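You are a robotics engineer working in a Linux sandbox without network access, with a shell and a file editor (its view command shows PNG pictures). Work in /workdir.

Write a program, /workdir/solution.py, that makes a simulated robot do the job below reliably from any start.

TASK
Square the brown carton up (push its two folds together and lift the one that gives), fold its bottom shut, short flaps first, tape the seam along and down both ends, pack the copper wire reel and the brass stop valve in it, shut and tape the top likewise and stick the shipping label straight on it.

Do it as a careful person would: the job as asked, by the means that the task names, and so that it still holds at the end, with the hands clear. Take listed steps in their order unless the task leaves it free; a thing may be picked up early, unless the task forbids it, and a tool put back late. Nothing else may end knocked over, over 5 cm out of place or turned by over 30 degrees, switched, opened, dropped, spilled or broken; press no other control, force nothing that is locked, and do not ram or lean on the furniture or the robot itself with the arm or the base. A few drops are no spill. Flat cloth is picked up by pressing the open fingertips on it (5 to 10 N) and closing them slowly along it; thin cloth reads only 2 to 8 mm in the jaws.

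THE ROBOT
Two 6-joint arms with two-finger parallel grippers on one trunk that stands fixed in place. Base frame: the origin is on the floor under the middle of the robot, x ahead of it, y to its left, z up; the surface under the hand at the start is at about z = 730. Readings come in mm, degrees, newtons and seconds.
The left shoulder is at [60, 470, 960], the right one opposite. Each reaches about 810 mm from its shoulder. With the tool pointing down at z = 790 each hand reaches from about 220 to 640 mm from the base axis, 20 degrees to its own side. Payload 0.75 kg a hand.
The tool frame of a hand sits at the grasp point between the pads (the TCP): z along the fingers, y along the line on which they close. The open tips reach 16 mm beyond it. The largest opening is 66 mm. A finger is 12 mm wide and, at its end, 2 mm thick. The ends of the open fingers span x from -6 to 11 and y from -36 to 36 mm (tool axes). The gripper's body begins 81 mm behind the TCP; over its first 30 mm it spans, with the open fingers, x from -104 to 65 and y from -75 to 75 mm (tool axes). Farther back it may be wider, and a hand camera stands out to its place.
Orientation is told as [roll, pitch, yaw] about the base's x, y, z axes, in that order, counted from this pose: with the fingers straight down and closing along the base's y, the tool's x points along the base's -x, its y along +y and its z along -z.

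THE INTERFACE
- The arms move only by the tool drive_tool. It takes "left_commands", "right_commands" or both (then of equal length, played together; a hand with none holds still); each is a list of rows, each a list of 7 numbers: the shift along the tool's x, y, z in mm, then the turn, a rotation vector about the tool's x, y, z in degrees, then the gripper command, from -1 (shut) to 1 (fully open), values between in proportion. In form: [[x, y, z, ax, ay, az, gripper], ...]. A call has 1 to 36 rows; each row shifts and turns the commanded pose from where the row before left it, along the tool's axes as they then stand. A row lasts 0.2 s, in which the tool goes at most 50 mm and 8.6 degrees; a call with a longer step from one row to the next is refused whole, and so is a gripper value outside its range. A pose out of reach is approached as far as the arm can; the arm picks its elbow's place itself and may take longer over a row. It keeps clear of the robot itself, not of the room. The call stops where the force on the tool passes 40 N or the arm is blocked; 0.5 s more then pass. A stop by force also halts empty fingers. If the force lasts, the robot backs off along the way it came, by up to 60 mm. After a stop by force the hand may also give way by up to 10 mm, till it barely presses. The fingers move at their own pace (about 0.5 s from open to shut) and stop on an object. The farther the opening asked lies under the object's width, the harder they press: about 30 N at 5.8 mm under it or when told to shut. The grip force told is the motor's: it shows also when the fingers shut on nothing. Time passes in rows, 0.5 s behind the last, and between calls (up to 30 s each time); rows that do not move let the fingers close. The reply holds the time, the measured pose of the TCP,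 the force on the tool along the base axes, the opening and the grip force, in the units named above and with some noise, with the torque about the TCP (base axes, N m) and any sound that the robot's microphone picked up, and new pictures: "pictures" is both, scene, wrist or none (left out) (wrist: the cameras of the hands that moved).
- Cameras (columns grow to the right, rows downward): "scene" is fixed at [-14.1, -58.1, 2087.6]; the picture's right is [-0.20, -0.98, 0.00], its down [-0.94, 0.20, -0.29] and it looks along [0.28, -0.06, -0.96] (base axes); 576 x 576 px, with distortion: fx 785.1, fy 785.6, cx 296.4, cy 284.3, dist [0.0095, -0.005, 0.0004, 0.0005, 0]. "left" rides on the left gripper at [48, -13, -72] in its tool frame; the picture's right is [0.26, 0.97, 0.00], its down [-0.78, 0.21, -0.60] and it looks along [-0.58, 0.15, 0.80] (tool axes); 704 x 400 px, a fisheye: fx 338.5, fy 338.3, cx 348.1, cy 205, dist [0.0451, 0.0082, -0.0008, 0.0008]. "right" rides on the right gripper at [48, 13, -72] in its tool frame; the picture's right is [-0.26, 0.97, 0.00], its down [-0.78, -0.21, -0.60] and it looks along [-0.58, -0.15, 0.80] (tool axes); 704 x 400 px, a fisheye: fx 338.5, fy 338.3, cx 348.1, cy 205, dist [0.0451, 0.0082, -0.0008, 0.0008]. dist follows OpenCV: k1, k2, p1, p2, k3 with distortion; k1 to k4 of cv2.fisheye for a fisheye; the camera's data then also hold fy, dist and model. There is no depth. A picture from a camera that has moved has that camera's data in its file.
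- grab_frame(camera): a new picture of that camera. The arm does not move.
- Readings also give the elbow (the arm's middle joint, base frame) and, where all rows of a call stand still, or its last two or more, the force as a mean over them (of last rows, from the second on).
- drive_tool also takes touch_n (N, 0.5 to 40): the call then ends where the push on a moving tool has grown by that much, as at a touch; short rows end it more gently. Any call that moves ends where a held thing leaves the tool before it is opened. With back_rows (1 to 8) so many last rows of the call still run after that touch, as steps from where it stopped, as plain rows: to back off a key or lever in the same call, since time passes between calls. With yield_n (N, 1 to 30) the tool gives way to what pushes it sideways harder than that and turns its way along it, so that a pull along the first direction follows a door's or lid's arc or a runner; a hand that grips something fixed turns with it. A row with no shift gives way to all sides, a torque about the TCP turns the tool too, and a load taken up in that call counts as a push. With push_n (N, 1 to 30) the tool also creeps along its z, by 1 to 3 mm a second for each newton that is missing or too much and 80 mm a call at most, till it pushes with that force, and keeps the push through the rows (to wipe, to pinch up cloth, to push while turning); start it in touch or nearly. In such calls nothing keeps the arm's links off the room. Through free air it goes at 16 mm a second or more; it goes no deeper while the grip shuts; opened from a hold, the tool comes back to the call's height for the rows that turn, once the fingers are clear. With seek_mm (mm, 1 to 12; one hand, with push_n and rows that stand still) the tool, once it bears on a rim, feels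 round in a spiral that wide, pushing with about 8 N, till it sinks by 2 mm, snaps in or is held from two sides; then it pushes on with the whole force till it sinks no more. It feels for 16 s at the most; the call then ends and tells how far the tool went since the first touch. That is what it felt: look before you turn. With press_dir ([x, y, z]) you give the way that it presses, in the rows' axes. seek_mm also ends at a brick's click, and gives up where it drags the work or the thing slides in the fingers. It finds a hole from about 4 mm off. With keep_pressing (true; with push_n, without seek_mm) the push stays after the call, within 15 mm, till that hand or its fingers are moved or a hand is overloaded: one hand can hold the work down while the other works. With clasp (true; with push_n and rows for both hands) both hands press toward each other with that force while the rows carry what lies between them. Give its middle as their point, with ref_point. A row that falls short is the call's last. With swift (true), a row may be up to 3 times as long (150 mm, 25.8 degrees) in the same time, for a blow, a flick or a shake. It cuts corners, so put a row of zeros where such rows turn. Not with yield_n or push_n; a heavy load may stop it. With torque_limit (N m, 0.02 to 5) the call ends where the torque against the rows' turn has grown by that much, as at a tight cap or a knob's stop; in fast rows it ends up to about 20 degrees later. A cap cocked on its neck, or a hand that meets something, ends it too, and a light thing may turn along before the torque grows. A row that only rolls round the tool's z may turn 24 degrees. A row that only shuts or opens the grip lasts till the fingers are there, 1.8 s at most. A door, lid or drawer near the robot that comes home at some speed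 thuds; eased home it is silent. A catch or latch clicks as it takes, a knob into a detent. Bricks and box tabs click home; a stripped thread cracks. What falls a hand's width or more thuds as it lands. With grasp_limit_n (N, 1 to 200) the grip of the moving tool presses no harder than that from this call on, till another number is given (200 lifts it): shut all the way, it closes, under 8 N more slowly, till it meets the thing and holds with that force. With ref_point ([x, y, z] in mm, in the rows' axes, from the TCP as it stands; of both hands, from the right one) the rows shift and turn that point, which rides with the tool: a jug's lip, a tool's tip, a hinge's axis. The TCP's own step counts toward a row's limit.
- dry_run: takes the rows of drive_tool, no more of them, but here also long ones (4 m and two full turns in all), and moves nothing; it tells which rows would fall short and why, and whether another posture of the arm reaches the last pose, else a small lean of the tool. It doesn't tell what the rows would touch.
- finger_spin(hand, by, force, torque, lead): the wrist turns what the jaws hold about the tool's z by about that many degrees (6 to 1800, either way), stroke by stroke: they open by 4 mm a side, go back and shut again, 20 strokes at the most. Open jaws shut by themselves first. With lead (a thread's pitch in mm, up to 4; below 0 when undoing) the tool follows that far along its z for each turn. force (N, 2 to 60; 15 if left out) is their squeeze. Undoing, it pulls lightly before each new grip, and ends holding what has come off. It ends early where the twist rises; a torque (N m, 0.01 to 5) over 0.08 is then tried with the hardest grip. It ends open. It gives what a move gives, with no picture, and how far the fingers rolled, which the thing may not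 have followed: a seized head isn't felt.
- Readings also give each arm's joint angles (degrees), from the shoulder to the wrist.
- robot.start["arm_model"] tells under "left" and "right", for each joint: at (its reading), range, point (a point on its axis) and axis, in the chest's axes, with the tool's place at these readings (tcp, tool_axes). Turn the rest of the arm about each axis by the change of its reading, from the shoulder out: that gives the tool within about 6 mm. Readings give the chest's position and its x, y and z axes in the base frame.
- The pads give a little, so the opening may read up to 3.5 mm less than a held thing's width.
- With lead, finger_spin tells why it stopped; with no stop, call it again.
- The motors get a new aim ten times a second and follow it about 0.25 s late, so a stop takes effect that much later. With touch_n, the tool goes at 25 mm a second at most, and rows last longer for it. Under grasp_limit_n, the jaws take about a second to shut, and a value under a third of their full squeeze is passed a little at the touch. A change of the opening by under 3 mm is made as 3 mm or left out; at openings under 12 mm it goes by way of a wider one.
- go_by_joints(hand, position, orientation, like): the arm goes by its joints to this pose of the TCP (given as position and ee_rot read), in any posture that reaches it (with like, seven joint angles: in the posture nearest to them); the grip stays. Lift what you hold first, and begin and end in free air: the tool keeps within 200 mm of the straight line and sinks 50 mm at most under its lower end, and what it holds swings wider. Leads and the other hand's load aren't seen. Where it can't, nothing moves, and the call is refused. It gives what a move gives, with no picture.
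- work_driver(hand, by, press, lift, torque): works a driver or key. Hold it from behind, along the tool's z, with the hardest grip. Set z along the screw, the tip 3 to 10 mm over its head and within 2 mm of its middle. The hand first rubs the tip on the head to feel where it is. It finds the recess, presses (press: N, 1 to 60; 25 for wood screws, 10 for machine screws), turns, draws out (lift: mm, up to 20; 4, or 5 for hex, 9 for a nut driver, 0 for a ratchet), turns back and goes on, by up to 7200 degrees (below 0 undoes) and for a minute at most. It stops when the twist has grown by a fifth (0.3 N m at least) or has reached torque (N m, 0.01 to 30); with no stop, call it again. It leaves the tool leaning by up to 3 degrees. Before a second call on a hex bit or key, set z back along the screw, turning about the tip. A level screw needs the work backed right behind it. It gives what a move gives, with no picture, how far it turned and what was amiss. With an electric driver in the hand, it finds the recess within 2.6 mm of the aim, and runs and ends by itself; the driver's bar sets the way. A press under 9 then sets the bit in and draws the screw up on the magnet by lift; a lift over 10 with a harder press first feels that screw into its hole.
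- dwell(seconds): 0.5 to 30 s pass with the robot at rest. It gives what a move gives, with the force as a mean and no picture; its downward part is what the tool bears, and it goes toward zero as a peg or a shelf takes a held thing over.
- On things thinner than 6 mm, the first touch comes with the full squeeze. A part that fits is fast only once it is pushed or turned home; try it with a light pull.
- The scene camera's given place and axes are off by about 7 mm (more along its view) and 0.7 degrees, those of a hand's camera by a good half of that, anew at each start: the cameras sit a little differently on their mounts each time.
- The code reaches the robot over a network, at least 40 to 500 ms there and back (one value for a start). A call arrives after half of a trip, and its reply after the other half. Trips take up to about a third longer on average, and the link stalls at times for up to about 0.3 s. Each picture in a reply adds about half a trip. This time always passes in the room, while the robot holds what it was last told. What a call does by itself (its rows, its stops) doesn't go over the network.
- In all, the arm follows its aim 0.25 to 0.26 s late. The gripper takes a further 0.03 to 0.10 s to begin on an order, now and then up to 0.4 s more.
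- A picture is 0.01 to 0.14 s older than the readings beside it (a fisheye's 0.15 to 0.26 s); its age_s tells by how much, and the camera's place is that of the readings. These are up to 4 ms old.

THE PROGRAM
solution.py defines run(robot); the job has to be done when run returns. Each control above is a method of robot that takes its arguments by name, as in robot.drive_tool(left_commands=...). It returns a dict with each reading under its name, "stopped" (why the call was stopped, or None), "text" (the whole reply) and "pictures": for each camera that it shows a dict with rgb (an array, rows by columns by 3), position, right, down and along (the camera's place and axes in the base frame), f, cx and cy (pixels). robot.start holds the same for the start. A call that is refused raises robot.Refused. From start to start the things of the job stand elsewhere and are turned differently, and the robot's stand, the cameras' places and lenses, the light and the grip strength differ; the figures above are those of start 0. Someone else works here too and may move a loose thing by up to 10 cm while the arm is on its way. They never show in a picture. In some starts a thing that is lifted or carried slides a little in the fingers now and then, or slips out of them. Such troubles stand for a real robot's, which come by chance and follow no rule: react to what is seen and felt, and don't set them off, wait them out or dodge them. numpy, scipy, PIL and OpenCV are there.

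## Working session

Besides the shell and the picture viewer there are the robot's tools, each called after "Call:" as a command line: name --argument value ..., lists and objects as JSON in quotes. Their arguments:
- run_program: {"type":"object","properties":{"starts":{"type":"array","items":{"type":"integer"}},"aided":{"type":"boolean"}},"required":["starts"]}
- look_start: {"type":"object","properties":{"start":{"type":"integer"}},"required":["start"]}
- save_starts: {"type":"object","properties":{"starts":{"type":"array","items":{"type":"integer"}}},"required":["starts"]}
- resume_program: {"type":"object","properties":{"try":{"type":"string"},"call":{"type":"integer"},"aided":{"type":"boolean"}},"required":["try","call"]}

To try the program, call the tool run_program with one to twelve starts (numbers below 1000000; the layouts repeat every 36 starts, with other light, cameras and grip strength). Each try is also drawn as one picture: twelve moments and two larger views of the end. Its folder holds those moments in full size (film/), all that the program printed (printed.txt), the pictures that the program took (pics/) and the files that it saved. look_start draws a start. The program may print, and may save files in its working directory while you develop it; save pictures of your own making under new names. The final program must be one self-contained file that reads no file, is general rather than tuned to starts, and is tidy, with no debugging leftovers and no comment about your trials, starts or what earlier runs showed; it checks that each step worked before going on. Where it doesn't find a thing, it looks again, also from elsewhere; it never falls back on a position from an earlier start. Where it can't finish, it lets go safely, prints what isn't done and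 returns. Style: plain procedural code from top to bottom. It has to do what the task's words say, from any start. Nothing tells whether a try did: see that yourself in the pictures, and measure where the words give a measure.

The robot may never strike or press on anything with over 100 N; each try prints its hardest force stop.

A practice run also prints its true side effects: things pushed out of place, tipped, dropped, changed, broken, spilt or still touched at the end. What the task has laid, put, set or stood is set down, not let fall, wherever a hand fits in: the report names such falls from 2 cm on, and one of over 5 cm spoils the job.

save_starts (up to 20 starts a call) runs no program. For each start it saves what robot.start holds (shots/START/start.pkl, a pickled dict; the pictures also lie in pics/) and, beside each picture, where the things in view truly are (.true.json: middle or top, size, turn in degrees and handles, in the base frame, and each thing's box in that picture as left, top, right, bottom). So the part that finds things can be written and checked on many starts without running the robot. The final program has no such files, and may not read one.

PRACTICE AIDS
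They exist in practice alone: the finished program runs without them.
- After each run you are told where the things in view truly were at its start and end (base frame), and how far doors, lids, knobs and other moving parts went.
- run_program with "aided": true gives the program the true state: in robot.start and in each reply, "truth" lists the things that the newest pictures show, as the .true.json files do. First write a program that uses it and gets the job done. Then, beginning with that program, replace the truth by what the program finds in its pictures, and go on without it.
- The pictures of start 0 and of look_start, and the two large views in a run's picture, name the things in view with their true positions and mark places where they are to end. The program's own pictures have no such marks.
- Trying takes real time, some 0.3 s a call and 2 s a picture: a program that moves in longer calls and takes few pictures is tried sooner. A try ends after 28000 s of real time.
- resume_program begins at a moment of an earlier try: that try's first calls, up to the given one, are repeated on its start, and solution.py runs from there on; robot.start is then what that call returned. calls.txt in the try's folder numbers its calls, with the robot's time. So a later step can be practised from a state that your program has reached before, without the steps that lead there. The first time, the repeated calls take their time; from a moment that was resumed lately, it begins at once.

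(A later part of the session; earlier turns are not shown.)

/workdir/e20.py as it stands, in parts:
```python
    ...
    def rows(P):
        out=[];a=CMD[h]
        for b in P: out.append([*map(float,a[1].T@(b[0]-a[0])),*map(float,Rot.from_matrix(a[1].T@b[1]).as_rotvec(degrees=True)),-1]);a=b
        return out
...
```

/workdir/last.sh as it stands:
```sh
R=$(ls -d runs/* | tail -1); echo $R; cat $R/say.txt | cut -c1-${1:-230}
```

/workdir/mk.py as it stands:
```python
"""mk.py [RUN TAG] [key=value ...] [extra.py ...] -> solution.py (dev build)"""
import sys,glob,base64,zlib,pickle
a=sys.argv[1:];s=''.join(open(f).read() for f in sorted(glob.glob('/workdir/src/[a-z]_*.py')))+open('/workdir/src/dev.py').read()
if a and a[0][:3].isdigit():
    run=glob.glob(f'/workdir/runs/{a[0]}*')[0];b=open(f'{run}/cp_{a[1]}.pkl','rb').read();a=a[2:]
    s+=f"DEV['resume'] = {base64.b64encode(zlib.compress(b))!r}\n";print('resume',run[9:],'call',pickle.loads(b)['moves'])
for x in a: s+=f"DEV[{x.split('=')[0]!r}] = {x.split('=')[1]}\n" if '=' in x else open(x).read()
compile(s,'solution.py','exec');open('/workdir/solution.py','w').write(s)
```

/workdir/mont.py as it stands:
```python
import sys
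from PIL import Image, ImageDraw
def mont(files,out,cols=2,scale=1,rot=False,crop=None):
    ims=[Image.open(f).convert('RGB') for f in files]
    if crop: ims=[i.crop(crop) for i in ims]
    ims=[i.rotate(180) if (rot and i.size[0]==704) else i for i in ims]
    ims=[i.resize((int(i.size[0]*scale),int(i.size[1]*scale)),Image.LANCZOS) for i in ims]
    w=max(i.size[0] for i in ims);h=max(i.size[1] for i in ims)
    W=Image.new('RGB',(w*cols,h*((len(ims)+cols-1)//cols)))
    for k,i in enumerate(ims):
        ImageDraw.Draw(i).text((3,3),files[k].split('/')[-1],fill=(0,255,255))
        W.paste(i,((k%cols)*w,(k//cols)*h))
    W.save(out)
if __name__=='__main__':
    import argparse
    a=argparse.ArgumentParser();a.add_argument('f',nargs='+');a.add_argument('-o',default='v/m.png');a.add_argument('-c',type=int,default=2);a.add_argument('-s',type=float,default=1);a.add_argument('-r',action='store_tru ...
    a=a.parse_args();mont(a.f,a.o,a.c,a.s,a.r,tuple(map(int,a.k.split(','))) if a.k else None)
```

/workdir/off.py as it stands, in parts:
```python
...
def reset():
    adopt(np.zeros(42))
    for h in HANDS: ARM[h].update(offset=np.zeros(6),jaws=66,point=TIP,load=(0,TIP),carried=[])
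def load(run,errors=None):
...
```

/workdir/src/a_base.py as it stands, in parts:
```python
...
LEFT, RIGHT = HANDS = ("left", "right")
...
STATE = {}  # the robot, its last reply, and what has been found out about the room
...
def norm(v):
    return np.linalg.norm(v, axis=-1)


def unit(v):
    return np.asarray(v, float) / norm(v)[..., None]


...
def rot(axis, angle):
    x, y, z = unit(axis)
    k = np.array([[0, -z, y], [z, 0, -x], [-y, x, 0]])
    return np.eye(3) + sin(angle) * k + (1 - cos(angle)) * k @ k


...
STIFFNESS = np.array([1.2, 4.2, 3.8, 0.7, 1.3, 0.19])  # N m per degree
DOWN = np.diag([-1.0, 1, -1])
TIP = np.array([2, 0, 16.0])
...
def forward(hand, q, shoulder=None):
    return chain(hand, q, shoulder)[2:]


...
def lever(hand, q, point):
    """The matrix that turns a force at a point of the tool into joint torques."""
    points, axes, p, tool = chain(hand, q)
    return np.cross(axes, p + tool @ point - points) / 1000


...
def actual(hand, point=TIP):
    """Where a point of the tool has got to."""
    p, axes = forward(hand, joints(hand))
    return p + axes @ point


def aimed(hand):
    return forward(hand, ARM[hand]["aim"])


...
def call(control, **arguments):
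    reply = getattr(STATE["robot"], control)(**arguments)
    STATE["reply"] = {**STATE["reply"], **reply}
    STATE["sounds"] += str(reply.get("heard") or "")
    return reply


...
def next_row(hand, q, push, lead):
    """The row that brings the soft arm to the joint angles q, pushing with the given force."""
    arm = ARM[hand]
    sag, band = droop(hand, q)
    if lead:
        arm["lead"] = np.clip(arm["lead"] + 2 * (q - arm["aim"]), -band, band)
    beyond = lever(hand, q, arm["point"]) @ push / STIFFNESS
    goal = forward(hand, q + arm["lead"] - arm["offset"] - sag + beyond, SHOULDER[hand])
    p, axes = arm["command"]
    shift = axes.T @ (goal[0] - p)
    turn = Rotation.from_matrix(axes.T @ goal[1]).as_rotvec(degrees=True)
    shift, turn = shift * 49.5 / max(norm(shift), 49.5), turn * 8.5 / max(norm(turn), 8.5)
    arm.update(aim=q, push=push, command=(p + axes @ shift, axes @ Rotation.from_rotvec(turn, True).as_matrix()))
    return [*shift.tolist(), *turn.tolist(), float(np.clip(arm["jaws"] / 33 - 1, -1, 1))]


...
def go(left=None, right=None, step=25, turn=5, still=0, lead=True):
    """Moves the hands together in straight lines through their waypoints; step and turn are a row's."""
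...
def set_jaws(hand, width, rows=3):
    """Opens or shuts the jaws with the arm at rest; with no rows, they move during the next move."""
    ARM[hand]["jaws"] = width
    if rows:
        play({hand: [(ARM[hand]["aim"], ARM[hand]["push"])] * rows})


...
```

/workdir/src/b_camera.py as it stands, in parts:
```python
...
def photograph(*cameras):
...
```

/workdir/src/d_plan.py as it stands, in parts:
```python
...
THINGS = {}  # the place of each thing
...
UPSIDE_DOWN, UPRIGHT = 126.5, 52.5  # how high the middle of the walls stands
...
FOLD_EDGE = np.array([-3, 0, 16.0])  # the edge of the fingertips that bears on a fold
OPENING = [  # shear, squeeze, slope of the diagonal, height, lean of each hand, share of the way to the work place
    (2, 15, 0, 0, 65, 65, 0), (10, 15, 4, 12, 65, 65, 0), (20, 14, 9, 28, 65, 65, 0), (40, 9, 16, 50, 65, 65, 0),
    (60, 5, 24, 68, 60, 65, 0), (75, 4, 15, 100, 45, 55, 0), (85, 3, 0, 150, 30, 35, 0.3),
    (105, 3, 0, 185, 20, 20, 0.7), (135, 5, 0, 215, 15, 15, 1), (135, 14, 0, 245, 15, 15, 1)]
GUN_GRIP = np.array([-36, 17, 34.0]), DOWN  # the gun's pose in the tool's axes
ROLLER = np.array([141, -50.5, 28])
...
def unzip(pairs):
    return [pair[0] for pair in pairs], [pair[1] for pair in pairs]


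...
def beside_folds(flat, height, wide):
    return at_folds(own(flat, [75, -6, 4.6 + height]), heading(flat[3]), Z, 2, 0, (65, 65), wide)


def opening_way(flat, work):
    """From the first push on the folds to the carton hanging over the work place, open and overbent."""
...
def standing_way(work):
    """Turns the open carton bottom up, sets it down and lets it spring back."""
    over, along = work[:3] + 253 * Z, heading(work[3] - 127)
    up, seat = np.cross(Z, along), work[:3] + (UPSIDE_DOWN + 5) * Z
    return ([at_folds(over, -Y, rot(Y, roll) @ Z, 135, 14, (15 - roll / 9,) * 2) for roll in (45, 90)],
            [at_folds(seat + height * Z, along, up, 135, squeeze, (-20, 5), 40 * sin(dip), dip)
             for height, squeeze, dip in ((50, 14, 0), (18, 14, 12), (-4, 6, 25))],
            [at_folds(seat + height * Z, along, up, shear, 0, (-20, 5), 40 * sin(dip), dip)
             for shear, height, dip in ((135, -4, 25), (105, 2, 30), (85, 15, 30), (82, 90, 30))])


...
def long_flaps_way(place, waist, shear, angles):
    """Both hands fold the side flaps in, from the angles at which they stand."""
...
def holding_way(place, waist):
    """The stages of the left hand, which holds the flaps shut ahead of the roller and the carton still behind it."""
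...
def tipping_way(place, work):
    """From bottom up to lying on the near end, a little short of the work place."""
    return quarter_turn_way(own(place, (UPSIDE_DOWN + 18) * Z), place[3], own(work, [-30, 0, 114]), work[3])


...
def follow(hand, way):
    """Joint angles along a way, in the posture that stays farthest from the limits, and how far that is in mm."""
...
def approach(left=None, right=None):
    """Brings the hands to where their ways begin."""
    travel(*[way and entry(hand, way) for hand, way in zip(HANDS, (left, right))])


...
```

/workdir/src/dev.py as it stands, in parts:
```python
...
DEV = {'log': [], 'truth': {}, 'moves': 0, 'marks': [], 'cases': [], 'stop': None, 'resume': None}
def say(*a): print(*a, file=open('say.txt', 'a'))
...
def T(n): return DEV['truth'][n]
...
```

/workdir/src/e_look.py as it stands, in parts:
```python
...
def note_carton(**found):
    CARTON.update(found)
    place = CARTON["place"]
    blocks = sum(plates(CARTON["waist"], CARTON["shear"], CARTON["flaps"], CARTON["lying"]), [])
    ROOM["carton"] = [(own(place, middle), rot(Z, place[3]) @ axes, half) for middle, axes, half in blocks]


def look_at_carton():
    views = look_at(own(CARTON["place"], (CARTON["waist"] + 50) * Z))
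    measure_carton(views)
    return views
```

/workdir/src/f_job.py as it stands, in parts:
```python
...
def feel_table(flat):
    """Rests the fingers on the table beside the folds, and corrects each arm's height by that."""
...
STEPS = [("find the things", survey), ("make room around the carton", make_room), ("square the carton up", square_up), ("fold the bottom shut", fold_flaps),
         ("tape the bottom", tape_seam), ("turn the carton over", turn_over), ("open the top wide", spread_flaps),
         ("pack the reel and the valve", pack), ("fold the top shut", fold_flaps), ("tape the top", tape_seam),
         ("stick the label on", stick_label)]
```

```bash
cd /workdir; cat > x2.py <<'E'
def peek():
    photograph('scene')
    lw,bw=T('left wall'),T('back wall')
    A=2*np.array(lw['centre'])-lw['pivot'];C=np.array(bw['pivot']);e=unit(C-A);n=unit(np.cross(np.cross(e,Z),e));w=np.cross(n,e)
    B=np.column_stack([e,w,n])
    o=f"  #{DEV['moves']} th {lw['now']:.0f} tilt {T('brown carton')['tilt']} A {A} span {norm(actual(LEFT, FOLD_EDGE) - actual(RIGHT, FOLD_EDGE)):.0f}/{norm(A-C):.0f}"
    for h,P in zip(HANDS,(A,C)):
        p,R=aimed(h);a=actual(h,FOLD_EDGE);o+=f" | {h[0]}-fold {(a-P)@B} dev {(a-p-R@FOLD_EDGE)@B}"
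    say(o)
def square_up():
    flat, work = THINGS["flat carton"], STATE["work"]
    way = opening_way(flat, work)
    for hand in HANDS:
        set_jaws(hand, 40, 0)
    approach(*unzip([beside_folds(flat, 70, 20)] + way))
    feel_table(flat)
    go(*beside_folds(flat, 0, -6), step=2)
    go(*way[0], still=2, lead=False);peek()
    for k in (1,2,3):
        go(*way[k], step=4, lead=False);peek()
    for k in range(4,len(way)):
        go(*way[k], step=10, turn=4);peek()
    turning, lowering, leaving = standing_way(work)
    for w in turning: go(*w, step=12);peek()
    call("dwell", seconds=8);peek()
    for w in lowering+leaving: go(*w, step=8);peek()
    note_carton(place=work, waist=UPSIDE_DOWN, shear=10, flaps=np.zeros(4), lying=False)
    look_at_carton()
STEPS[2]=('',square_up)
OPENING[:] = [
    (2, 15, 0, 0, 65, 65, 0), (10, 15, 4, 12, 65, 65, 0), (20, 14, 9, 28, 65, 65, 0), (40, 11, 16, 50, 65, 65, 0),
    (60, 8, 24, 68, 60, 65, 0), (75, 7, 15, 100, 45, 55, 0), (85, 7, 0, 150, 30, 35, 0.3),
    (105, 7, 0, 185, 20, 20, 0.7), (135, 7, 0, 215, 15, 15, 1), (135, 14, 0, 245, 15, 15, 1)]
E
python3 mk.py 056 2 stop=3 x2.py
```

```text
resume runs/056_start1 call 44
```

Call:
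resume_program --try "runs/056_start1" --call 44 --aided true

```text
start 1: the program ran to its end; ended at 143 s after 48 calls; force stops 0; side effects: none; picture: runs/057_start1/film.png
truly, at the start (base frame, mm): brown carton middle [470.0, 20.0, 732.0], turned -90.0 degrees; copper wire reel middle [317.0, 237.0, 749.0], turned 128.0 degrees; brown carton inside top [425.0, 20.0, 808.0], turned -90.0 degrees; brass stop valve middle [433.0, 316.0, 750.0], turned -51.0 degrees; shipping label middle [565.0, 255.0, 805.0], turned -90.0 degrees; brown carton front bottom flap middle [381.0, 20.0, 732.0], turned to 0.0 degrees (shut 90.0, open 0.0); brown carton left bottom flap middle [385.0, 55.0, 738.0], turned to 0.0 degrees (shut 90.0, open 0.0); brown carton back bottom flap middle [381.0, -130.0, 741.0], turned to 0.0 degrees (shut 90.0, open 0.0); brown carton left wall middle [470.0, 55.0, 738.0], turned to 2.0 degrees (shut 90.0, open 0.0); brown carton back wall middle [470.0, -130.0, 741.0], turned to 178.0 degrees (shut 90.0, open 0.0); terminal block middle [407.0, 433.0, 748.0], turned -90.0 degrees; terminal cover middle [531.0, 436.0, 751.0], turned -90.0 degrees; brown carton left top flap middle [555.0, 55.0, 738.0], turned to 0.0 degrees (shut 90.0, open 0.0); brown carton front top flap middle [559.0, 20.0, 732.0], turned to 0.0 degrees (shut 90.0, open 0.0); shaft cap middle [469.0, 475.0, 746.0], turned -90.0 degrees; label feeder middle [591.0, 255.0, 767.0], turned -90.0 degrees
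truly, at the end (base frame, mm): brown carton middle [414.0, -8.0, 732.0], turned -87.0 degrees; copper wire reel middle [317.0, 237.0, 749.0], turned 128.0 degrees; brown carton inside top [369.0, -10.0, 808.0], turned -87.0 degrees; brass stop valve middle [433.0, 316.0, 750.0], turned -51.0 degrees; shipping label middle [565.0, 255.0, 805.0], turned -90.0 degrees; brown carton back bottom flap middle [332.0, -130.0, 829.0], turned to -0.0 degrees (shut 90.0, open 0.0); brown carton back wall middle [421.0, -125.0, 829.0], turned to 141.6 degrees (shut 90.0, open 0.0); brown carton left bottom flap middle [326.0, 40.0, 782.0], turned to 0.1 degrees (shut 90.0, open 0.0); brown carton left wall middle [410.0, 45.0, 782.0], turned to 38.4 degrees (shut 90.0, open 0.0); brown carton right bottom flap middle [339.0, -182.0, 779.0], turned to 0.6 degrees (shut 90.0, open 0.0); brown carton back top flap middle [509.0, -119.0, 829.0], turned to 0.0 degrees (shut 90.0, open 0.0); brown carton right wall middle [424.0, -177.0, 779.0], turned to 38.4 degrees (shut 90.0, open 0.0); brown carton left top flap middle [495.0, 50.0, 782.0], turned to 0.1 degrees (shut 90.0, open 0.0); brown carton front bottom flap middle [325.0, -13.0, 732.0], turned to 0.9 degrees (shut 90.0, open 0.0); brown carton right top flap middle [509.0, -171.0, 779.0], turned to 1.1 degrees (shut 90.0, open 0.0); brown carton front top flap middle [502.0, -2.0, 732.0], turned to 0.0 degrees (shut 90.0, open 0.0)
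truly, parts that move: brown carton front bottom flap turns from 90 (shut) to 0 (open) degrees: 0 at the start, 0 to 1.5 on the way, 0.9 at the end; brown carton left bottom flap turns from 90 (shut) to 0 (open) degrees: 0 at the start, 0 to 0.1 on the way, 0.1 at the end; brown carton back bottom flap turns from 90 (shut) to 0 (open) degrees: 0 at the start, 0 to 0 on the way, -0 at the end; brown carton left wall turns from 90 (shut) to 0 (open) degrees: 2 at the start, 2 to 114.1 on the way, 38.4 at the end; brown carton back wall turns from 90 (shut) to 0 (open) degrees: 178 at the start, 65.9 to 178 on the way, 141.6 at the end; brown carton left top flap turns from 90 (shut) to 0 (open) degrees: 0 at the start, 0 to 0.1 on the way, 0.1 at the end; brown carton front top flap turns from 90 (shut) to 0 (open) degrees: 0 at the start, 0 to 0.1 on the way, 0 at the end; brown carton back top flap turns from 90 (shut) to 0 (open) degrees: 0 at the start, 0 to 0 on the way, 0 at the end
```

```bash
cd /workdir; ./last.sh 220
```

```text
runs/057_start1
== 2 call 44 t76.3
   feel_table #47 [-2.4, -1.4]
  #50 th 2 tilt 0 A [444. 128. 738.] span 369/371 | l-fold [ 2. -0. -3.] dev [-2.  4.  1.] | r-fold [-0. -4. -1.] dev [-3.  3.  3.]
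  #52 th 8 tilt 0 A [444. 119. 741.] span 368/369 | l-fold [ 1. -1. -3.] dev [5. 4. 5.] | r-fold [ 1. -1. -0.] dev [ 5. -1. -8.]
  #54 th 22 tilt 1 A [444. 116. 742.] span 363/364 | l-fold [ 1. -1. -4.] dev [5. 5. 4.] | r-fold [-0.  2. -1.] dev [ 3.  3. -6.]
  #56 th 43 tilt 2 A [444. 108. 745.] span 344/347 | l-fold [ 3. -0. -5.] dev [4. 6. 5.] | r-fold [-0.  2. -1.] dev [-1.  4. -1.]
  #58 th 69 tilt 2 A [436.  84. 744.] span 308/309 | l-fold [ 2.  1. -3.] dev [9. 1. 3.] | r-fold [ 1.  1. -1.] dev [-7. -3.  6.]
  #60 th 86 tilt 17 A [428.  76. 798.] span 276/279 | l-fold [ 4. -1. -1.] dev [13. -8. -1.] | r-fold [1. 1. 0.] dev [-10.  -7.   5.]
  #62 th 96 tilt 36 A [414.  55. 885.] span 256/256 | l-fold [ 3. -1. -1.] dev [ 13. -11.   0.] | r-fold [3. 2. 1.] dev [-11.  -7.   2.]
  #64 th 114 tilt 46 A [399.  15. 913.] span 216/213 | l-fold [ 2. -1.  6.] dev [ 10. -12.  -0.] | r-fold [ 5. 13. 15.] dev [-9. -8.  2.]
  #66 th 46 tilt 0 A [407. 103. 736.] span 136/343 | l-fold [203. -32. 161.] dev [ 11. -17.  -1.] | r-fold [-11. -33. 120.] dev [-11.  -9.   7.]
  #68 th 46 tilt 0 A [407. 103. 736.] span 113/343 | l-fold [222. -48. 186.] dev [ 21. -34.  -4.] | r-fold [-13. -43. 154.] dev [-23. -19.  13.]
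  #70 th 46 tilt 0 A [407. 103. 736.] span 112/343 | l-fold [225. -49. 191.] dev [ 22. -34.  -4.] | r-fold [-12. -41. 157.] dev [-23. -17.  12.]
  #72 th 46 tilt 0 A [407. 103. 736.] span 116/343 | l-fold [222. -49. 188.] dev [ 20. -34.  -6.] | r-fold [-11. -41. 153.] dev [-22. -17.   8.]
  #74 th 46 tilt 0 A [407. 103. 736.] span 116/343 | l-fold [221. -50. 186.] dev [ 19. -36.  -8.] | r-fold [-11. -42. 152.] dev [-22. -18.   7.]
  #76 th 41 tilt 0 A [406. 103. 737.] span 83/348 | l-fold [232. -42. 115.] dev [ 38. -75. -11.] | r-fold [-41. -71.  98.] dev [-3.  1.  6.]
  #78 th 38 tilt 0 A [406. 105. 737.] span 90/351 | l-fold [221. -36.  90.] dev [ 39. -71.  -9.] | r-fold [-49. -72.  76.] dev [-3.  2. 10.]
  #80 th 38 tilt 0 A [406. 105. 737.] span 137/351 | l-fold [194.   7.  76.] dev [ 21. -31.  -3.] | r-fold [-51. -75.  51.] dev [-2.  2.  7.]
  #82 th 38 tilt 0 A [406. 105. 737.] span 172/351 | l-fold [177.  39.  81.] dev [4. 1. 2.] | r-fold [-51. -76.  50.] dev [-3.  1.  6.]
  #84 th 38 tilt 0 A [406. 105. 737.] span 257/351 | l-fold [146.  64.  91.] dev [ 1.  0. -1.] | r-fold [ -17. -104.   42.] dev [ 1. -1. -0.]
  #86 th 38 tilt 0 A [406. 105. 737.] span 299/351 | l-fold [134.  79. 109.] dev [ 2.  1. -0.] | r-fold [   1. -118.   52.] dev [-0. -2.  1.]
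  #88 th 38 tilt 0 A [406. 105. 737.] span 305/351 | l-fold [150.  79. 180.] dev [ 1. -1. -2.] | r-fold [  23. -119.  122.] dev [ 0. -0. -1.]
   expected [400.0, -110.0] yaw 0.0 sh 10 fl [0. 0. 0. 0.] 
   true     [417.5, -66.5] yaw -87.0 sh -90 fl [ 1.  0.  0. -0.] z50
== 3 call 92 t142.7
```

```bash
cd /workdir
python3 - <<'E'
s=open('x2.py').read()
s=s[:s.index('OPENING[:]')]+'''OPENING[:] = [
    (2, 15, 0, 0, 65, 65, 0), (10, 15, 4, 12, 65, 65, 0), (20, 14, 9, 28, 65, 65, 0), (40, 11, 16, 50, 60, 65, 0),
    (60, 8, 24, 68, 60, 65, 0), (75, 6, 15, 100, 42, 52, 0), (85, 6, 0, 150, 28, 40, 0.3),
    (105, 6, 0, 185, 22, 42, 0.7), (135, 6, 0, 215, 20, 44, 1), (135, 14, 0, 230, 20, 44, 1), (135, 14, 0, 245, 15, 15, 1)]
'''
open('x2.py','w').write(s)
E
python3 mk.py 056 2 stop=3 x2.py
```

```text
resume runs/056_start1 call 44
```

Call:
resume_program --try "runs/056_start1" --call 44 --aided true

```text
start 1: the program ran to its end; ended at 131 s after 35 calls; force stops 0; side effects: carton is still touched; carton back is still touched; carton front bottom is still touched; picture: runs/058_start1/film.png
truly, at the start (base frame, mm): brown carton middle [470.0, 20.0, 732.0], turned -90.0 degrees; copper wire reel middle [317.0, 237.0, 749.0], turned 128.0 degrees; brown carton inside top [425.0, 20.0, 808.0], turned -90.0 degrees; brass stop valve middle [433.0, 316.0, 750.0], turned -51.0 degrees; shipping label middle [565.0, 255.0, 805.0], turned -90.0 degrees; brown carton front bottom flap middle [381.0, 20.0, 732.0], turned to 0.0 degrees (shut 90.0, open 0.0); brown carton left bottom flap middle [385.0, 55.0, 738.0], turned to 0.0 degrees (shut 90.0, open 0.0); brown carton back bottom flap middle [381.0, -130.0, 741.0], turned to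 0.0 degrees (shut 90.0, open 0.0); brown carton left wall middle [470.0, 55.0, 738.0], turned to 2.0 degrees (shut 90.0, open 0.0); brown carton back wall middle [470.0, -130.0, 741.0], turned to 178.0 degrees (shut 90.0, open 0.0); terminal block middle [407.0, 433.0, 748.0], turned -90.0 degrees; terminal cover middle [531.0, 436.0, 751.0], turned -90.0 degrees; brown carton left top flap middle [555.0, 55.0, 738.0], turned to 0.0 degrees (shut 90.0, open 0.0); brown carton front top flap middle [559.0, 20.0, 732.0], turned to 0.0 degrees (shut 90.0, open 0.0); shaft cap middle [469.0, 475.0, 746.0], turned -90.0 degrees; label feeder middle [591.0, 255.0, 767.0], turned -90.0 degrees
truly, at the end (base frame, mm): brown carton middle [354.0, -53.0, 909.0], turned -175.0 degrees; copper wire reel middle [317.0, 237.0, 749.0], turned 128.0 degrees; brown carton inside top [366.0, -130.0, 950.0], turned -175.0 degrees; shipping label middle [565.0, 255.0, 805.0], turned -90.0 degrees; brown carton right wall middle [298.0, -118.0, 914.0], turned to 130.9 degrees (shut 90.0, open 0.0); brown carton left wall middle [518.0, -96.0, 888.0], turned to 130.9 degrees (shut 90.0, open 0.0); brown carton right bottom flap middle [308.0, -120.0, 998.0], turned to 0.1 degrees (shut 90.0, open 0.0); brown carton left bottom flap middle [528.0, -98.0, 972.0], turned to 0.0 degrees (shut 90.0, open 0.0); brown carton right top flap middle [287.0, -116.0, 830.0], turned to -0.0 degrees (shut 90.0, open 0.0); brown carton back wall middle [461.0, -161.0, 893.0], turned to 49.1 degrees (shut 90.0, open 0.0); brown carton front bottom flap middle [365.0, -55.0, 997.0], turned to 0.3 degrees (shut 90.0, open 0.0); brown carton left top flap middle [507.0, -94.0, 803.0], turned to 0.0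 degrees (shut 90.0, open 0.0); brown carton front top flap middle [343.0, -51.0, 821.0], turned to 0.1 degrees (shut 90.0, open 0.0); brown carton back bottom flap middle [472.0, -163.0, 981.0], turned to 0.0 degrees (shut 90.0, open 0.0); brown carton back top flap middle [450.0, -159.0, 805.0], turned to 0.0 degrees (shut 90.0, open 0.0); red tape gun middle [494.0, -358.0, 759.0], turned 5.0 degrees
truly, parts that move: brown carton front bottom flap turns from 90 (shut) to 0 (open) degrees: 0 at the start, 0 to 0.4 on the way, 0.3 at the end; brown carton left bottom flap turns from 90 (shut) to 0 (open) degrees: 0 at the start, 0 to 0 on the way, 0 at the end; brown carton back bottom flap turns from 90 (shut) to 0 (open) degrees: 0 at the start, 0 to 0 on the way, 0 at the end; brown carton left wall turns from 90 (shut) to 0 (open) degrees: 2 at the start, 2 to 135 on the way, 130.9 at the end; brown carton back wall turns from 90 (shut) to 0 (open) degrees: 178 at the start, 45 to 178 on the way, 49.1 at the end; brown carton left top flap turns from 90 (shut) to 0 (open) degrees: 0 at the start, 0 to 0 on the way, 0 at the end; brown carton front top flap turns from 90 (shut) to 0 (open) degrees: 0 at the start, 0 to 0.1 on the way, 0.1 at the end; brown carton back top flap turns from 90 (shut) to 0 (open) degrees: 0 at the start, 0 to 0 on the way, 0 at the end
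```

```bash
cd /workdir; ./last.sh 220
```

```text
runs/058_start1
== 2 call 44 t76.3
   feel_table #47 [-2.4, -1.4]
  #50 th 2 tilt 0 A [444. 125. 738.] span 369/369 | l-fold [ 0. -1. -3.] dev [-1.  4.  1.] | r-fold [ 0. -3. -2.] dev [-2.  2.  2.]
  #52 th 8 tilt 1 A [445. 120. 741.] span 368/371 | l-fold [ 3. -3. -3.] dev [6. 3. 5.] | r-fold [ 0. -2. -1.] dev [ 5. -1. -8.]
  #54 th 22 tilt 1 A [443. 118. 741.] span 363/365 | l-fold [ 3. -0. -3.] dev [5. 4. 4.] | r-fold [ 1. -0. -1.] dev [ 3.  3. -5.]
  #56 th 43 tilt 2 A [444. 108. 744.] span 345/347 | l-fold [ 3. -0. -2.] dev [4. 6. 6.] | r-fold [-0. -2. -1.] dev [-1.  4. -1.]
  #58 th 69 tilt 2 A [439.  84. 744.] span 308/309 | l-fold [ 2. -2. -2.] dev [9. 1. 4.] | r-fold [ 1. -2. -1.] dev [-7. -3.  6.]
  #60 th 84 tilt 16 A [429.  76. 798.] span 280/281 | l-fold [ 3. -2. -2.] dev [12. -8. -1.] | r-fold [ 1.  2. -0.] dev [-8. -5.  4.]
  #62 th 94 tilt 35 A [417.  58. 885.] span 260/261 | l-fold [ 3. -2. -1.] dev [ 10. -10.  -0.] | r-fold [ 2. -0.  2.] dev [-9. -6.  2.]
  #64 th 113 tilt 40 A [402.  15. 920.] span 217/216 | l-fold [ 2. -2. -1.] dev [ 10. -10.  -0.] | r-fold [2. 2. 1.] dev [-9. -5.  3.]
  #66 th 135 tilt 44 A [400. -28. 952.] span 160/160 | l-fold [ 2. -1.  0.] dev [ 0. -1.  3.] | r-fold [2. 2. 2.] dev [-0.  2.  1.]
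  #68 th 135 tilt 40 A [401. -28. 959.] span 159/159 | l-fold [ 2. -2.  0.] dev [-0. -1. -5.] | r-fold [2. 1. 2.] dev [-1.  2.  5.]
  #70 th 135 tilt 42 A [402. -29. 975.] span 161/159 | l-fold [ 1. -3.  0.] dev [ 0. -1. -4.] | r-fold [3. 2. 3.] dev [1. 3. 1.]
  #72 th 135 tilt 58 A [400. -30. 982.] span 162/159 | l-fold [ 1. -2.  1.] dev [ 1. -2. -0.] | r-fold [ 4.  3. -0.] dev [3. 5. 1.]
  #74 th 135 tilt 90 A [404. -28. 983.] span 162/159 | l-fold [ 1. -0.  2.] dev [-1.  4.  2.] | r-fold [ 5.  3. -4.] dev [ 2.  0. -3.]
  #76 th 135 tilt 90 A [403. -28. 981.] span 162/159 | l-fold [1. 0. 2.] dev [-1.  3.  0.] | r-fold [ 4.  2. -3.] dev [ 1. -0. -4.]
   #77 t128.7 stopped in row 12 (left hand): the arm was blocked (hand on something outside); the commanded pose is now the measured o  
ERR   File "solution.py", line 1635, in square_up
    for w in lowering+leaving: go(*w, step=8);peek()
                               ~~^^^^^^^^^^^^
  File "solution.py", line 248, in go
    play({hand: track[1:] + track[-1:] * still for hand, track in tracks.items()}, lead)
    ~~~~^^^^^^^^^^^^^^^^^^^^^^^^^^^^^^^^^^^^^^^^^^^^^^^^^^^^^^^^^^^^^^^^^^^^^^^^^^^^^^^^
  File "solution.py", line 221, in play
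    raise Trouble(f"a move was cut short ({reply['stopped'] or 'out of reach'})")
<run_path>.Trouble: a move was cut short (stopped in row 12 (left hand): the arm was blocked (hand on something outside); the commanded pose is now the measured one)
```

```bash
cd /workdir; python3 - <<'E'
exec(open('off.py').read())
D=pickle.load(open('runs/058_start1/log.pkl','rb'))
for r in D['log'][-8:]:
    if r['control']=='grab_frame':continue
    print(r['control'],r['time_s'],r['left_joint angles'],r['arm']['left']['aim'],r['left_force'],r['right_joint angles'],r['arm']['right']['aim']);print('   ',r['text'][:330] if r.get('stopped') else '')
reset();w=np.array([400,-110,730,0.]);ws=sum(standing_way(w),[])
for h,way in zip(HANDS,unzip(ws)):
    print(np.array(follow(h,way)[0]))
E
python3 mont.py runs/058_start1/film/1[01]*.png -c 2
```

```text
drive_tool 116.2 [38.9, 35.5, 0.0, 92.9, 111.9, 64.0, -44.8] [ 38.8  35.1  93.2 112.5  64.1 -43.5] [2.5, 13.6, 2.8] [10.7, 22.8, 0.0, 118.0, 93.4, 85.8, -48.4] [ 10.5  22.4 117.8  94.2  86.5 -50.3]
    
dwell 125.1 [38.9, 35.7, 0.0, 93.1, 112.1, 64.2, -44.8] [ 38.8  35.1  93.2 112.5  64.1 -43.5] [0.3, 14.4, 3.5] [10.7, 22.9, 0.0, 118.2, 93.5, 85.7, -48.2] [ 10.5  22.4 117.8  94.2  86.5 -50.3]
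    
drive_tool 128.7 [34.6, 58.7, 0.0, 62.0, 98.2, 74.7, -32.6] [ 34.7  58.5  62.   99.1  74.8 -31.7] [6.5, -2.6, -1.1] [33.6, 24.4, 0.0, 149.6, 153.5, 83.6, -84.8] [ 33.6  23.7 149.8 155.3  84.  -87.2]
    time_s: 128.7
left_position: [449.6, -30.2, 908.4]
left_ee_rot: [-89.0, -0.9, -17.2]
left_force: [6.5, -2.6, -1.1]
left_ft_torque: [-0.05, -0.02, -0.15]
left_gripper_width: 39.5
left_gripper_force: 0.0
left_joint angles: [34.6, 58.7, 0.0, 62.0, 98.2, 74.7, -32.6]
left_elbow: [297.1, 307.1, 1065.1]
right_position: [334.9, -181.3,
go_by_joints 129.6 [34.3, 58.7, 0.0, 62.1, 98.3, 74.6, -32.7] [ 34.3  58.4  62.2  99.4  74.8 -31.3] [3.5, -1.2, -2.1] [33.6, 24.4, 0.0, 149.5, 153.3, 83.6, -84.8] [ 33.6  23.7 149.8 155.3  84.  -87.2]
    
go_by_joints 130.4 [34.3, 58.7, 0.0, 62.1, 98.3, 74.6, -32.7] [ 34.3  58.4  62.2  99.4  74.8 -31.3] [4.3, -0.8, -3.0] [33.6, 24.4, 0.0, 149.5, 153.3, 83.6, -84.8] [ 33.2  24.1 149.7 154.1  84.2 -86.9]
    
[[ 38.2  33.6  90.7 102.5  60.5 -80.2]
 [ 38.6  35.1  93.6 112.6  64.4 -44. ]
 [ 34.5  58.5  62.5  99.2  75.  -32.2]
 [ 34.6  57.2  62.2  87.8  68.9 -27.2]
 [ 35.7  55.5  60.5  73.6  63.5 -17.9]
 [ 35.7  55.5  60.5  73.6  63.5 -17.9]
 [ 32.5  54.2  58.3  65.9  66.1 -13.2]
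 [ 30.2  53.5  57.1  64.7  68.8 -12.3]
 [ 29.9  48.1  52.7  61.7  73.5  -3.1]]
[[ 10.4  20.2 115.2  87.3  82.7 -89.6]
 [ 10.3  22.5 117.9  94.1  86.6 -50.5]
 [ 33.2  24.  149.9 155.1  84.4 -87.4]
 [ 33.4  20.3 150.3 154.2  69.5 -85.9]
 [ 34.7  14.3 148.8 152.   49.8 -81.3]
 [ 34.7  14.3 148.8 152.   49.8 -81.3]
 [ 32.    5.3 154.6 145.8  42.5 -77.1]
 [ 29.3  -1.2 158.4 140.7  41.  -73.6]
 [ 28.9 -21.7 153.9 108.1  26.3 -35.6]]
```

```bash
cd /workdir; python3 - <<'E'
exec(open('off.py').read())
reset()
def lag(h,way):
    run=follow(h,way)[0];o=[]
    for q,w in zip(run,way):
        F=w[2] if len(w)>2 else np.zeros(3)
        b=lever(h,q,TIP)@F/STIFFNESS
        o.append(f"{norm(forward(h,q+b)[0]-forward(h,q)[0]):.0f}/{norm(F):.0f}")
    return ' '.join(o)
for w in (np.array([400,-110,730,0.]),np.array([445,-150,730,0.])):
    for nm,ws in (('open',opening_way(np.array([440,-50,730,-90.]),w)),('stand',sum(standing_way(w),[])),('tip',sum(tipping_way(w,w),[])),('long',long_flaps_way(w,UPSIDE_DOWN,0,(0,0)))):
        for h,way in zip(HANDS,unzip(ws)): print(nm,h,lag(h,way))
    print('hold',lag(LEFT,sum(holding_way(w,UPSIDE_DOWN),[])))
E
```

```text
open left 50/15 50/15 47/14 30/9 17/5 13/4 9/3 9/3 15/5 41/14
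open right 38/15 38/15 36/14 24/9 14/5 11/4 7/3 6/3 11/5 30/14
stand left 39/14 39/14 81/14 81/14 35/6 0/0 0/0 0/0 0/0
stand right 29/14 28/14 8/14 11/14 7/6 0/0 0/0 0/0 0/0
tip left 0/0 0/0 27/9 27/9 27/9 24/9 24/9 24/9 24/9 24/9 24/9 24/9 24/9 24/9 0/0 0/0 0/0
tip right 0/0 0/0 19/9 19/9 19/9 16/9 16/9 16/9 16/9 16/9 16/9 16/9 16/9 16/9 0/0 0/0 0/0
long left 0/0 0/0 6/2 11/4 13/5 19/7 22/8 31/11 0/0 0/0 0/0
long right 0/0 0/0 4/2 8/4 9/5 12/7 15/8 20/11 0/0 0/0 0/0
hold 0/0 0/0 11/4 22/8 39/14 0/0 0/0 0/0 0/0 0/0 9/3 43/14 0/0 0/0
open left 50/15 50/15 47/14 30/9 17/5 13/4 10/3 10/3 18/5 51/14
open right 38/15 38/15 36/14 24/9 14/5 11/4 8/3 7/3 13/5 35/14Traceback (most recent call last):
  File "<stdin>", line 12, in <module>
  File "<stdin>", line 5, in lag
TypeError: 'NoneType' object is not iterable
```

```bash
cd /workdir; python3 - <<'E'
import re
p='src/d_plan.py';s=open(p).read()
a=s.index('    (2, 15, 0, 0, 65');b=s.index('GUN_GRIP =')
s=s[:a]+'''    (2, 15, 0, 0, 65, 65, 0), (10, 15, 4, 12, 65, 65, 0), (20, 14, 9, 28, 65, 65, 0), (40, 11, 16, 50, 60, 65, 0),
    (60, 8, 24, 68, 60, 65, 0), (75, 6, 15, 100, 42, 52, 0), (85, 6, 0, 150, 28, 40, 0.3), (105, 6, 0, 185, 22, 42, 0.7),
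    (135, 6, 0, 215, 20, 44, 1), (135, 12, 0, 230, 20, 44, 1), (135, 12, 0, 245, 15, 15, 1)]
'''+s[b:]
s=s.replace("rot(Y, roll) @ Z, 135, 14, (15","rot(Y, roll) @ Z, 135, 12, (15").replace("((50, 14, 0), (18, 14, 12), (-4, 6, 25))","((50, 8, 0), (18, 8, 12), (-4, 6, 25))")
open(p,'w').write(s)
p='src/a_base.py';s=open(p).read()
s=s.replace('''    beyond = lever(hand, q, arm["point"]) @ push / STIFFNESS
''','''    beyond = lever(hand, q, arm["point"]) @ push / STIFFNESS
    beyond *= FARTHEST_LEAD / max(1000 * norm(np.radians(beyond) @ lever(hand, q, np.zeros(3))), FARTHEST_LEAD)
''').replace('''DOWN = np.diag''','''FARTHEST_LEAD = 50  # a command that lies much farther beyond the tool counts as a blocked arm
DOWN = np.diag''')
open(p,'w').write(s)
s=open('x2.py').read();s=s[:s.index('OPENING[:]')];open('x2.py','w').write(s)
E
python3 mk.py 056 2 stop=4 x2.py
```

```text
resume runs/056_start1 call 44
```

Call:
resume_program --try "runs/056_start1" --call 44 --aided true

```text
start 1: the program ran to its end; ended at 164 s after 55 calls; force stops 0; side effects: carton right is still touched; carton right bottom is still touched; picture: runs/059_start1/film.png
truly, at the start (base frame, mm): brown carton middle [470.0, 20.0, 732.0], turned -90.0 degrees; copper wire reel middle [317.0, 237.0, 749.0], turned 128.0 degrees; brown carton inside top [425.0, 20.0, 808.0], turned -90.0 degrees; brass stop valve middle [433.0, 316.0, 750.0], turned -51.0 degrees; shipping label middle [565.0, 255.0, 805.0], turned -90.0 degrees; brown carton front bottom flap middle [381.0, 20.0, 732.0], turned to 0.0 degrees (shut 90.0, open 0.0); brown carton left bottom flap middle [385.0, 55.0, 738.0], turned to 0.0 degrees (shut 90.0, open 0.0); brown carton back bottom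 flap middle [381.0, -130.0, 741.0], turned to 0.0 degrees (shut 90.0, open 0.0); brown carton left wall middle [470.0, 55.0, 738.0], turned to 2.0 degrees (shut 90.0, open 0.0); brown carton back wall middle [470.0, -130.0, 741.0], turned to 178.0 degrees (shut 90.0, open 0.0); terminal block middle [407.0, 433.0, 748.0], turned -90.0 degrees; terminal cover middle [531.0, 436.0, 751.0], turned -90.0 degrees; brown carton left top flap middle [555.0, 55.0, 738.0], turned to 0.0 degrees (shut 90.0, open 0.0); brown carton front top flap middle [559.0, 20.0, 732.0], turned to 0.0 degrees (shut 90.0, open 0.0); shaft cap middle [469.0, 475.0, 746.0], turned -90.0 degrees; label feeder middle [591.0, 255.0, 767.0], turned -90.0 degrees
truly, at the end (base frame, mm): brown carton middle [490.0, -86.0, 857.0], turned 166.0 degrees; copper wire reel middle [317.0, 237.0, 749.0], turned 128.0 degrees; brown carton inside top [472.0, -160.0, 901.0], turned 166.0 degrees; brass stop valve middle [433.0, 316.0, 750.0], turned -51.0 degrees; shipping label middle [565.0, 255.0, 805.0], turned -90.0 degrees; brown carton right bottom flap middle [387.0, -139.0, 872.0], turned to 145.8 degrees (shut 90.0, open 0.0); brown carton right wall middle [366.0, -135.0, 857.0], turned to 91.9 degrees (shut 90.0, open 0.0); brown carton right top flap middle [366.0, -134.0, 772.0], turned to 0.0 degrees (shut 90.0, open 0.0); brown carton back wall middle [458.0, -236.0, 857.0], turned to 88.1 degrees (shut 90.0, open 0.0); brown carton front bottom flap middle [490.0, -85.0, 945.0], turned to -1.5 degrees (shut 90.0, open 0.0); brown carton back bottom flap middle [458.0, -236.0, 945.0], turned to 0.0 degrees (shut 90.0, open 0.0); brown carton front top flap middle [490.0, -86.0, 768.0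], turned to 0.6 degrees (shut 90.0, open 0.0); brown carton back top flap middle [459.0, -236.0, 768.0], turned to 0.9 degrees (shut 90.0, open 0.0); brown carton left wall middle [583.0, -188.0, 856.0], turned to 91.9 degrees (shut 90.0, open 0.0); brown carton left bottom flap middle [583.0, -188.0, 941.0], turned to 0.0 degrees (shut 90.0, open 0.0); brown carton left top flap middle [583.0, -188.0, 772.0], turned to 0.0 degrees (shut 90.0, open 0.0)
truly, parts that move: brown carton front bottom flap turns from 90 (shut) to 0 (open) degrees: 0 at the start, -1.5 to 0.2 on the way, -1.5 at the end; brown carton left bottom flap turns from 90 (shut) to 0 (open) degrees: 0 at the start, 0 to 0 on the way, 0 at the end; brown carton back bottom flap turns from 90 (shut) to 0 (open) degrees: 0 at the start, 0 to 0 on the way, 0 at the end; brown carton left wall turns from 90 (shut) to 0 (open) degrees: 2 at the start, 2 to 135 on the way, 91.9 at the end; brown carton back wall turns from 90 (shut) to 0 (open) degrees: 178 at the start, 45 to 178 on the way, 88.1 at the end; brown carton left top flap turns from 90 (shut) to 0 (open) degrees: 0 at the start, 0 to 0 on the way, 0 at the end; brown carton front top flap turns from 90 (shut) to 0 (open) degrees: 0 at the start, 0 to 0.6 on the way, 0.6 at the end; brown carton back top flap turns from 90 (shut) to 0 (open) degrees: 0 at the start, 0 to 1.3 on the way, 0.9 at the end
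```

```bash
cd /workdir; ./last.sh 220 | tail -n +11
```

```text
  #64 th 113 tilt 40 A [401.  14. 919.] span 217/215 | l-fold [ 1. -1. -0.] dev [  9. -10.  -0.] | r-fold [2. 2. 2.] dev [-10.  -5.   3.]
  #66 th 135 tilt 44 A [400. -28. 952.] span 160/160 | l-fold [ 2. -2.  0.] dev [ 0. -2.  3.] | r-fold [2. 2. 2.] dev [-0.  1.  2.]
  #68 th 135 tilt 40 A [401. -29. 958.] span 160/158 | l-fold [ 1. -2.  0.] dev [-0. -1. -6.] | r-fold [2. 2. 2.] dev [-1.  2.  3.]
  #70 th 135 tilt 43 A [401. -28. 976.] span 161/160 | l-fold [ 2. -2.  0.] dev [ 0. -1. -3.] | r-fold [3. 2. 2.] dev [1. 1. 0.]
  #72 th 135 tilt 58 A [400. -29. 981.] span 162/160 | l-fold [ 2. -2.  2.] dev [ 1. -2. -0.] | r-fold [ 4.  3. -0.] dev [3. 4. 1.]
  #74 th 135 tilt 90 A [403. -29. 982.] span 162/158 | l-fold [ 0. -1.  2.] dev [-1.  2.  1.] | r-fold [ 4.  2. -4.] dev [ 1.  1. -3.]
  #76 th 135 tilt 91 A [403. -29. 982.] span 162/158 | l-fold [ 0. -0.  1.] dev [-1.  3.  0.] | r-fold [ 4.  2. -4.] dev [ 1. -0. -4.]
  #78 th 135 tilt 90 A [451. -45. 913.] span 163/158 | l-fold [-1.  0.  0.] dev [-3.  2.  2.] | r-fold [ 4.  3. -4.] dev [ 0. -3. -2.]
  #80 th 135 tilt 89 A [453. -45. 879.] span 172/160 | l-fold [-4. -1.  3.] dev [-4.  2.  2.] | r-fold [ 8.  4. -3.] dev [-0. -3.  0.]
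  #82 th 104 tilt 90 A [ 583. -141.  856.] span 135/239 | l-fold [ 133. -119.    3.] dev [35. 14.  2.] | r-fold [ -4. -31.   7.] dev [-3. -5.  6.]
  #84 th 100 tilt 90 A [ 591. -142.  856.] span 172/247 | l-fold [ 105. -133.    3.] dev [-0.  2.  1.] | r-fold [ -3. -31.   6.] dev [-2. -4.  5.]
  #86 th 100 tilt 90 A [ 591. -142.  856.] span 255/247 | l-fold [  75. -158.    7.] dev [ 0.  1. -0.] | r-fold [32. -5.  7.] dev [ 2. -1. -0.]
  #88 th 100 tilt 90 A [ 591. -142.  856.] span 299/247 | l-fold [  58. -172.   19.] dev [ 1.  1. -2.] | r-fold [49. 10. 20.] dev [ 1. -1. -1.]
  #90 th 100 tilt 90 A [ 591. -142.  856.] span 306/247 | l-fold [  54. -174.   94.] dev [-1.  1. -2.] | r-fold [50. 12. 96.] dev [ 0. -0.  0.]
   expected [400.0, -110.0] yaw 0.0 sh 10 fl [0. 0. 0. 0.] 
   true     [470.0, -174.0] yaw -21.0 sh 9 fl [0. 0. 0. 0.] z126
== 3 call 94 t145.7
   #97 t161.8 stopped in row 2 (right hand): the held thing left the tool; the commanded pose is now the measured one  
ERR   File "solution.py", line 1304, in fold_end_flaps
    set_jaws(RIGHT, 30)
    ~~~~~~~~^^^^^^^^^^^
  File "solution.py", line 257, in set_jaws
    play({hand: [(ARM[hand]["aim"], ARM[hand]["push"])] * rows})
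    ~~~~^^^^^^^^^^^^^^^^^^^^^^^^^^^^^^^^^^^^^^^^^^^^^^^^^^^^^^^^
  File "solution.py", line 223, in play
    raise Trouble(f"a move was cut short ({reply['stopped'] or 'out of reach'})")
<run_path>.Trouble: a move was cut short (stopped in row 2 (right hand): the held thing left the tool; the commanded pose is now the measured one)
```

```bash
cd /workdir; cat t8.py t9.py truths.py
```

```text
exec(open('off.py').read())
from truths import truth
import os
N={'flat carton':'brown carton','gun':'red tape gun','reel':'copper wire reel','valve':'brass stop valve','label':'shipping label'}
def setup(s):
    reset();t=truth(s)
    f=f'runs/053_start{s}/log.pkl'
    if os.path.exists(f): t={**pickle.load(open(f,'rb'))['truth'],**t}
    c=t['brown carton']
    t.setdefault('red tape gun',dict(centre=[c['centre'][0]+20,c['centre'][1]-385],yaw=3))
    for n,k in N.items(): note(n,np.array([*t[k]['centre'][:2],TABLE,t[k]['yaw']]))
    ROOM['clutter']=[solid(own(THINGS['gun'],[0,-400,32]),(900,600,65),rot(Z,THINGS['gun'][3]))]
if __name__=='__main__':
  for s in map(int,sys.argv[1:]):
    setup(s);out=f'{s:2}';t0=time.time()
    for w in (UPRIGHT,UPSIDE_DOWN):
        try: W=work_place(w);out+=f" W{W[[0,1,3]]} m{STATE['margin']:.0f}"
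        except Trouble as e: out+=' none';W=np.array([415,-110,TABLE,0])
    try: F=squaring_place(THINGS['flat carton'],W);out+=f" flat {THINGS['flat carton'][[0,1,3]]}"+(f"->{F[[0,1,3]]} m{STATE['margin']:.0f}" if F is not THINGS['flat carton'] else '')
    except Trouble as e: out+=' none'
    print(out,f'{time.time()-t0:.0f}s',flush=True)
exec(open('t8.py').read().split('if __name__')[0])
setup(int(sys.argv[1]));place=np.array([float(sys.argv[2]),float(sys.argv[3]),TABLE,float(sys.argv[4])])
np.set_printoptions(precision=0)
names=[n for n in ROOM if n not in('table','flat carton')]
def rep(tag,hand,way,width,carried=()):
    reach=604-max(norm(p[0]-200*p[1][:,2]-SHOULDER[hand][0]) for p in way);run,slack=follow(hand,way)
    o=f'{tag:10}{hand[0]} reach {reach:.0f} slack {slack:.0f}'
    if run:
        g=[(gap(*outline(hand,q,width,list(carried)),ROOM[n]),n,k) for n in names for k,q in enumerate(run)];g=min(g);o+=f' gap {g[0]:.0f} {g[1]} @{g[2]}'
        if slack<25: o+=f' {np.min(run,0)} {np.max(run,0)}'
    print(o)
def rep2(tag,pairs,widths):
    for h,w,x in zip(HANDS,unzip(pairs),widths): rep(tag,h,w,x)
for waist in(UPSIDE_DOWN,UPRIGHT):
    rep('hold',LEFT,sum(holding_way(place,waist),[]),0);rep('strip',RIGHT,sum(strip_way(place,waist,GUN_GRIP),[]),20,carried_gun(GUN_GRIP))
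    rep2('longs',long_flaps_way(place,waist,0,(0,0)),(0,0))
    for side in(0,1):
        for turn in(1,-1): rep(f'short{side}{turn}',RIGHT,short_flap_way(*side_of(place,waist,side),turn),66)
rep2('stand',sum(standing_way(place),[]),(40,40));rep2('tip',sum(tipping_way(place,place),[]),(0,50))
rep2('right',sum(righting_way(place-12*np.eye(4)[0],place),[]),(0,50));rep2('spread',spread_way(place),(0,0));rep('label',LEFT,label_way(place),10)
rep('gun',RIGHT,gun_lifting_way(THINGS['gun'],GUN_GRIP),20)
import json,pickle,sys
def truth(s):
    out={}
    for c in ['scene','left','right']:
        d=json.load(open(f'/workdir/shots/{s}/pics/000_{c}.true.json'))
        for t in d['things']:
            out.setdefault(t['name'],t)
    if 'brown carton' not in out:
        import numpy as np
        w=out.get('brown carton back wall') or out['brown carton left wall'];ax=-np.array(w['axis']);u=np.array([ax[1],-ax[0],0])
        c=np.array(w['pivot'])-(260 if 'back' in w['name'] else 40)*u
        out['brown carton']=dict(name='brown carton',centre=[c[0],c[1],732.],size=[220,101,4],yaw=float(np.degrees(np.arctan2(u[1],u[0]))),tilt=0)
    return out
if __name__=='__main__':
    names={}
    for s in range(36):
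        T=truth(s)
        st=pickle.load(open(f'/workdir/shots/{s}/start.pkl','rb'))
        print('--',s, st['left_position'],st['right_position'],st['chest position'], st['pictures']['scene']['position'])
        for n in T:
            names[n]=names.get(n,0)+1
        for n,t in T.items():
            if n in('brown carton','copper wire reel','brass stop valve','shipping label','label feeder','brown carton inside') or 'tape' in n:
                print('   ',n,t.get('centre',t.get('top')),t.get('size'),t.get('yaw'),t.get('handles',''))
    print(names)
```

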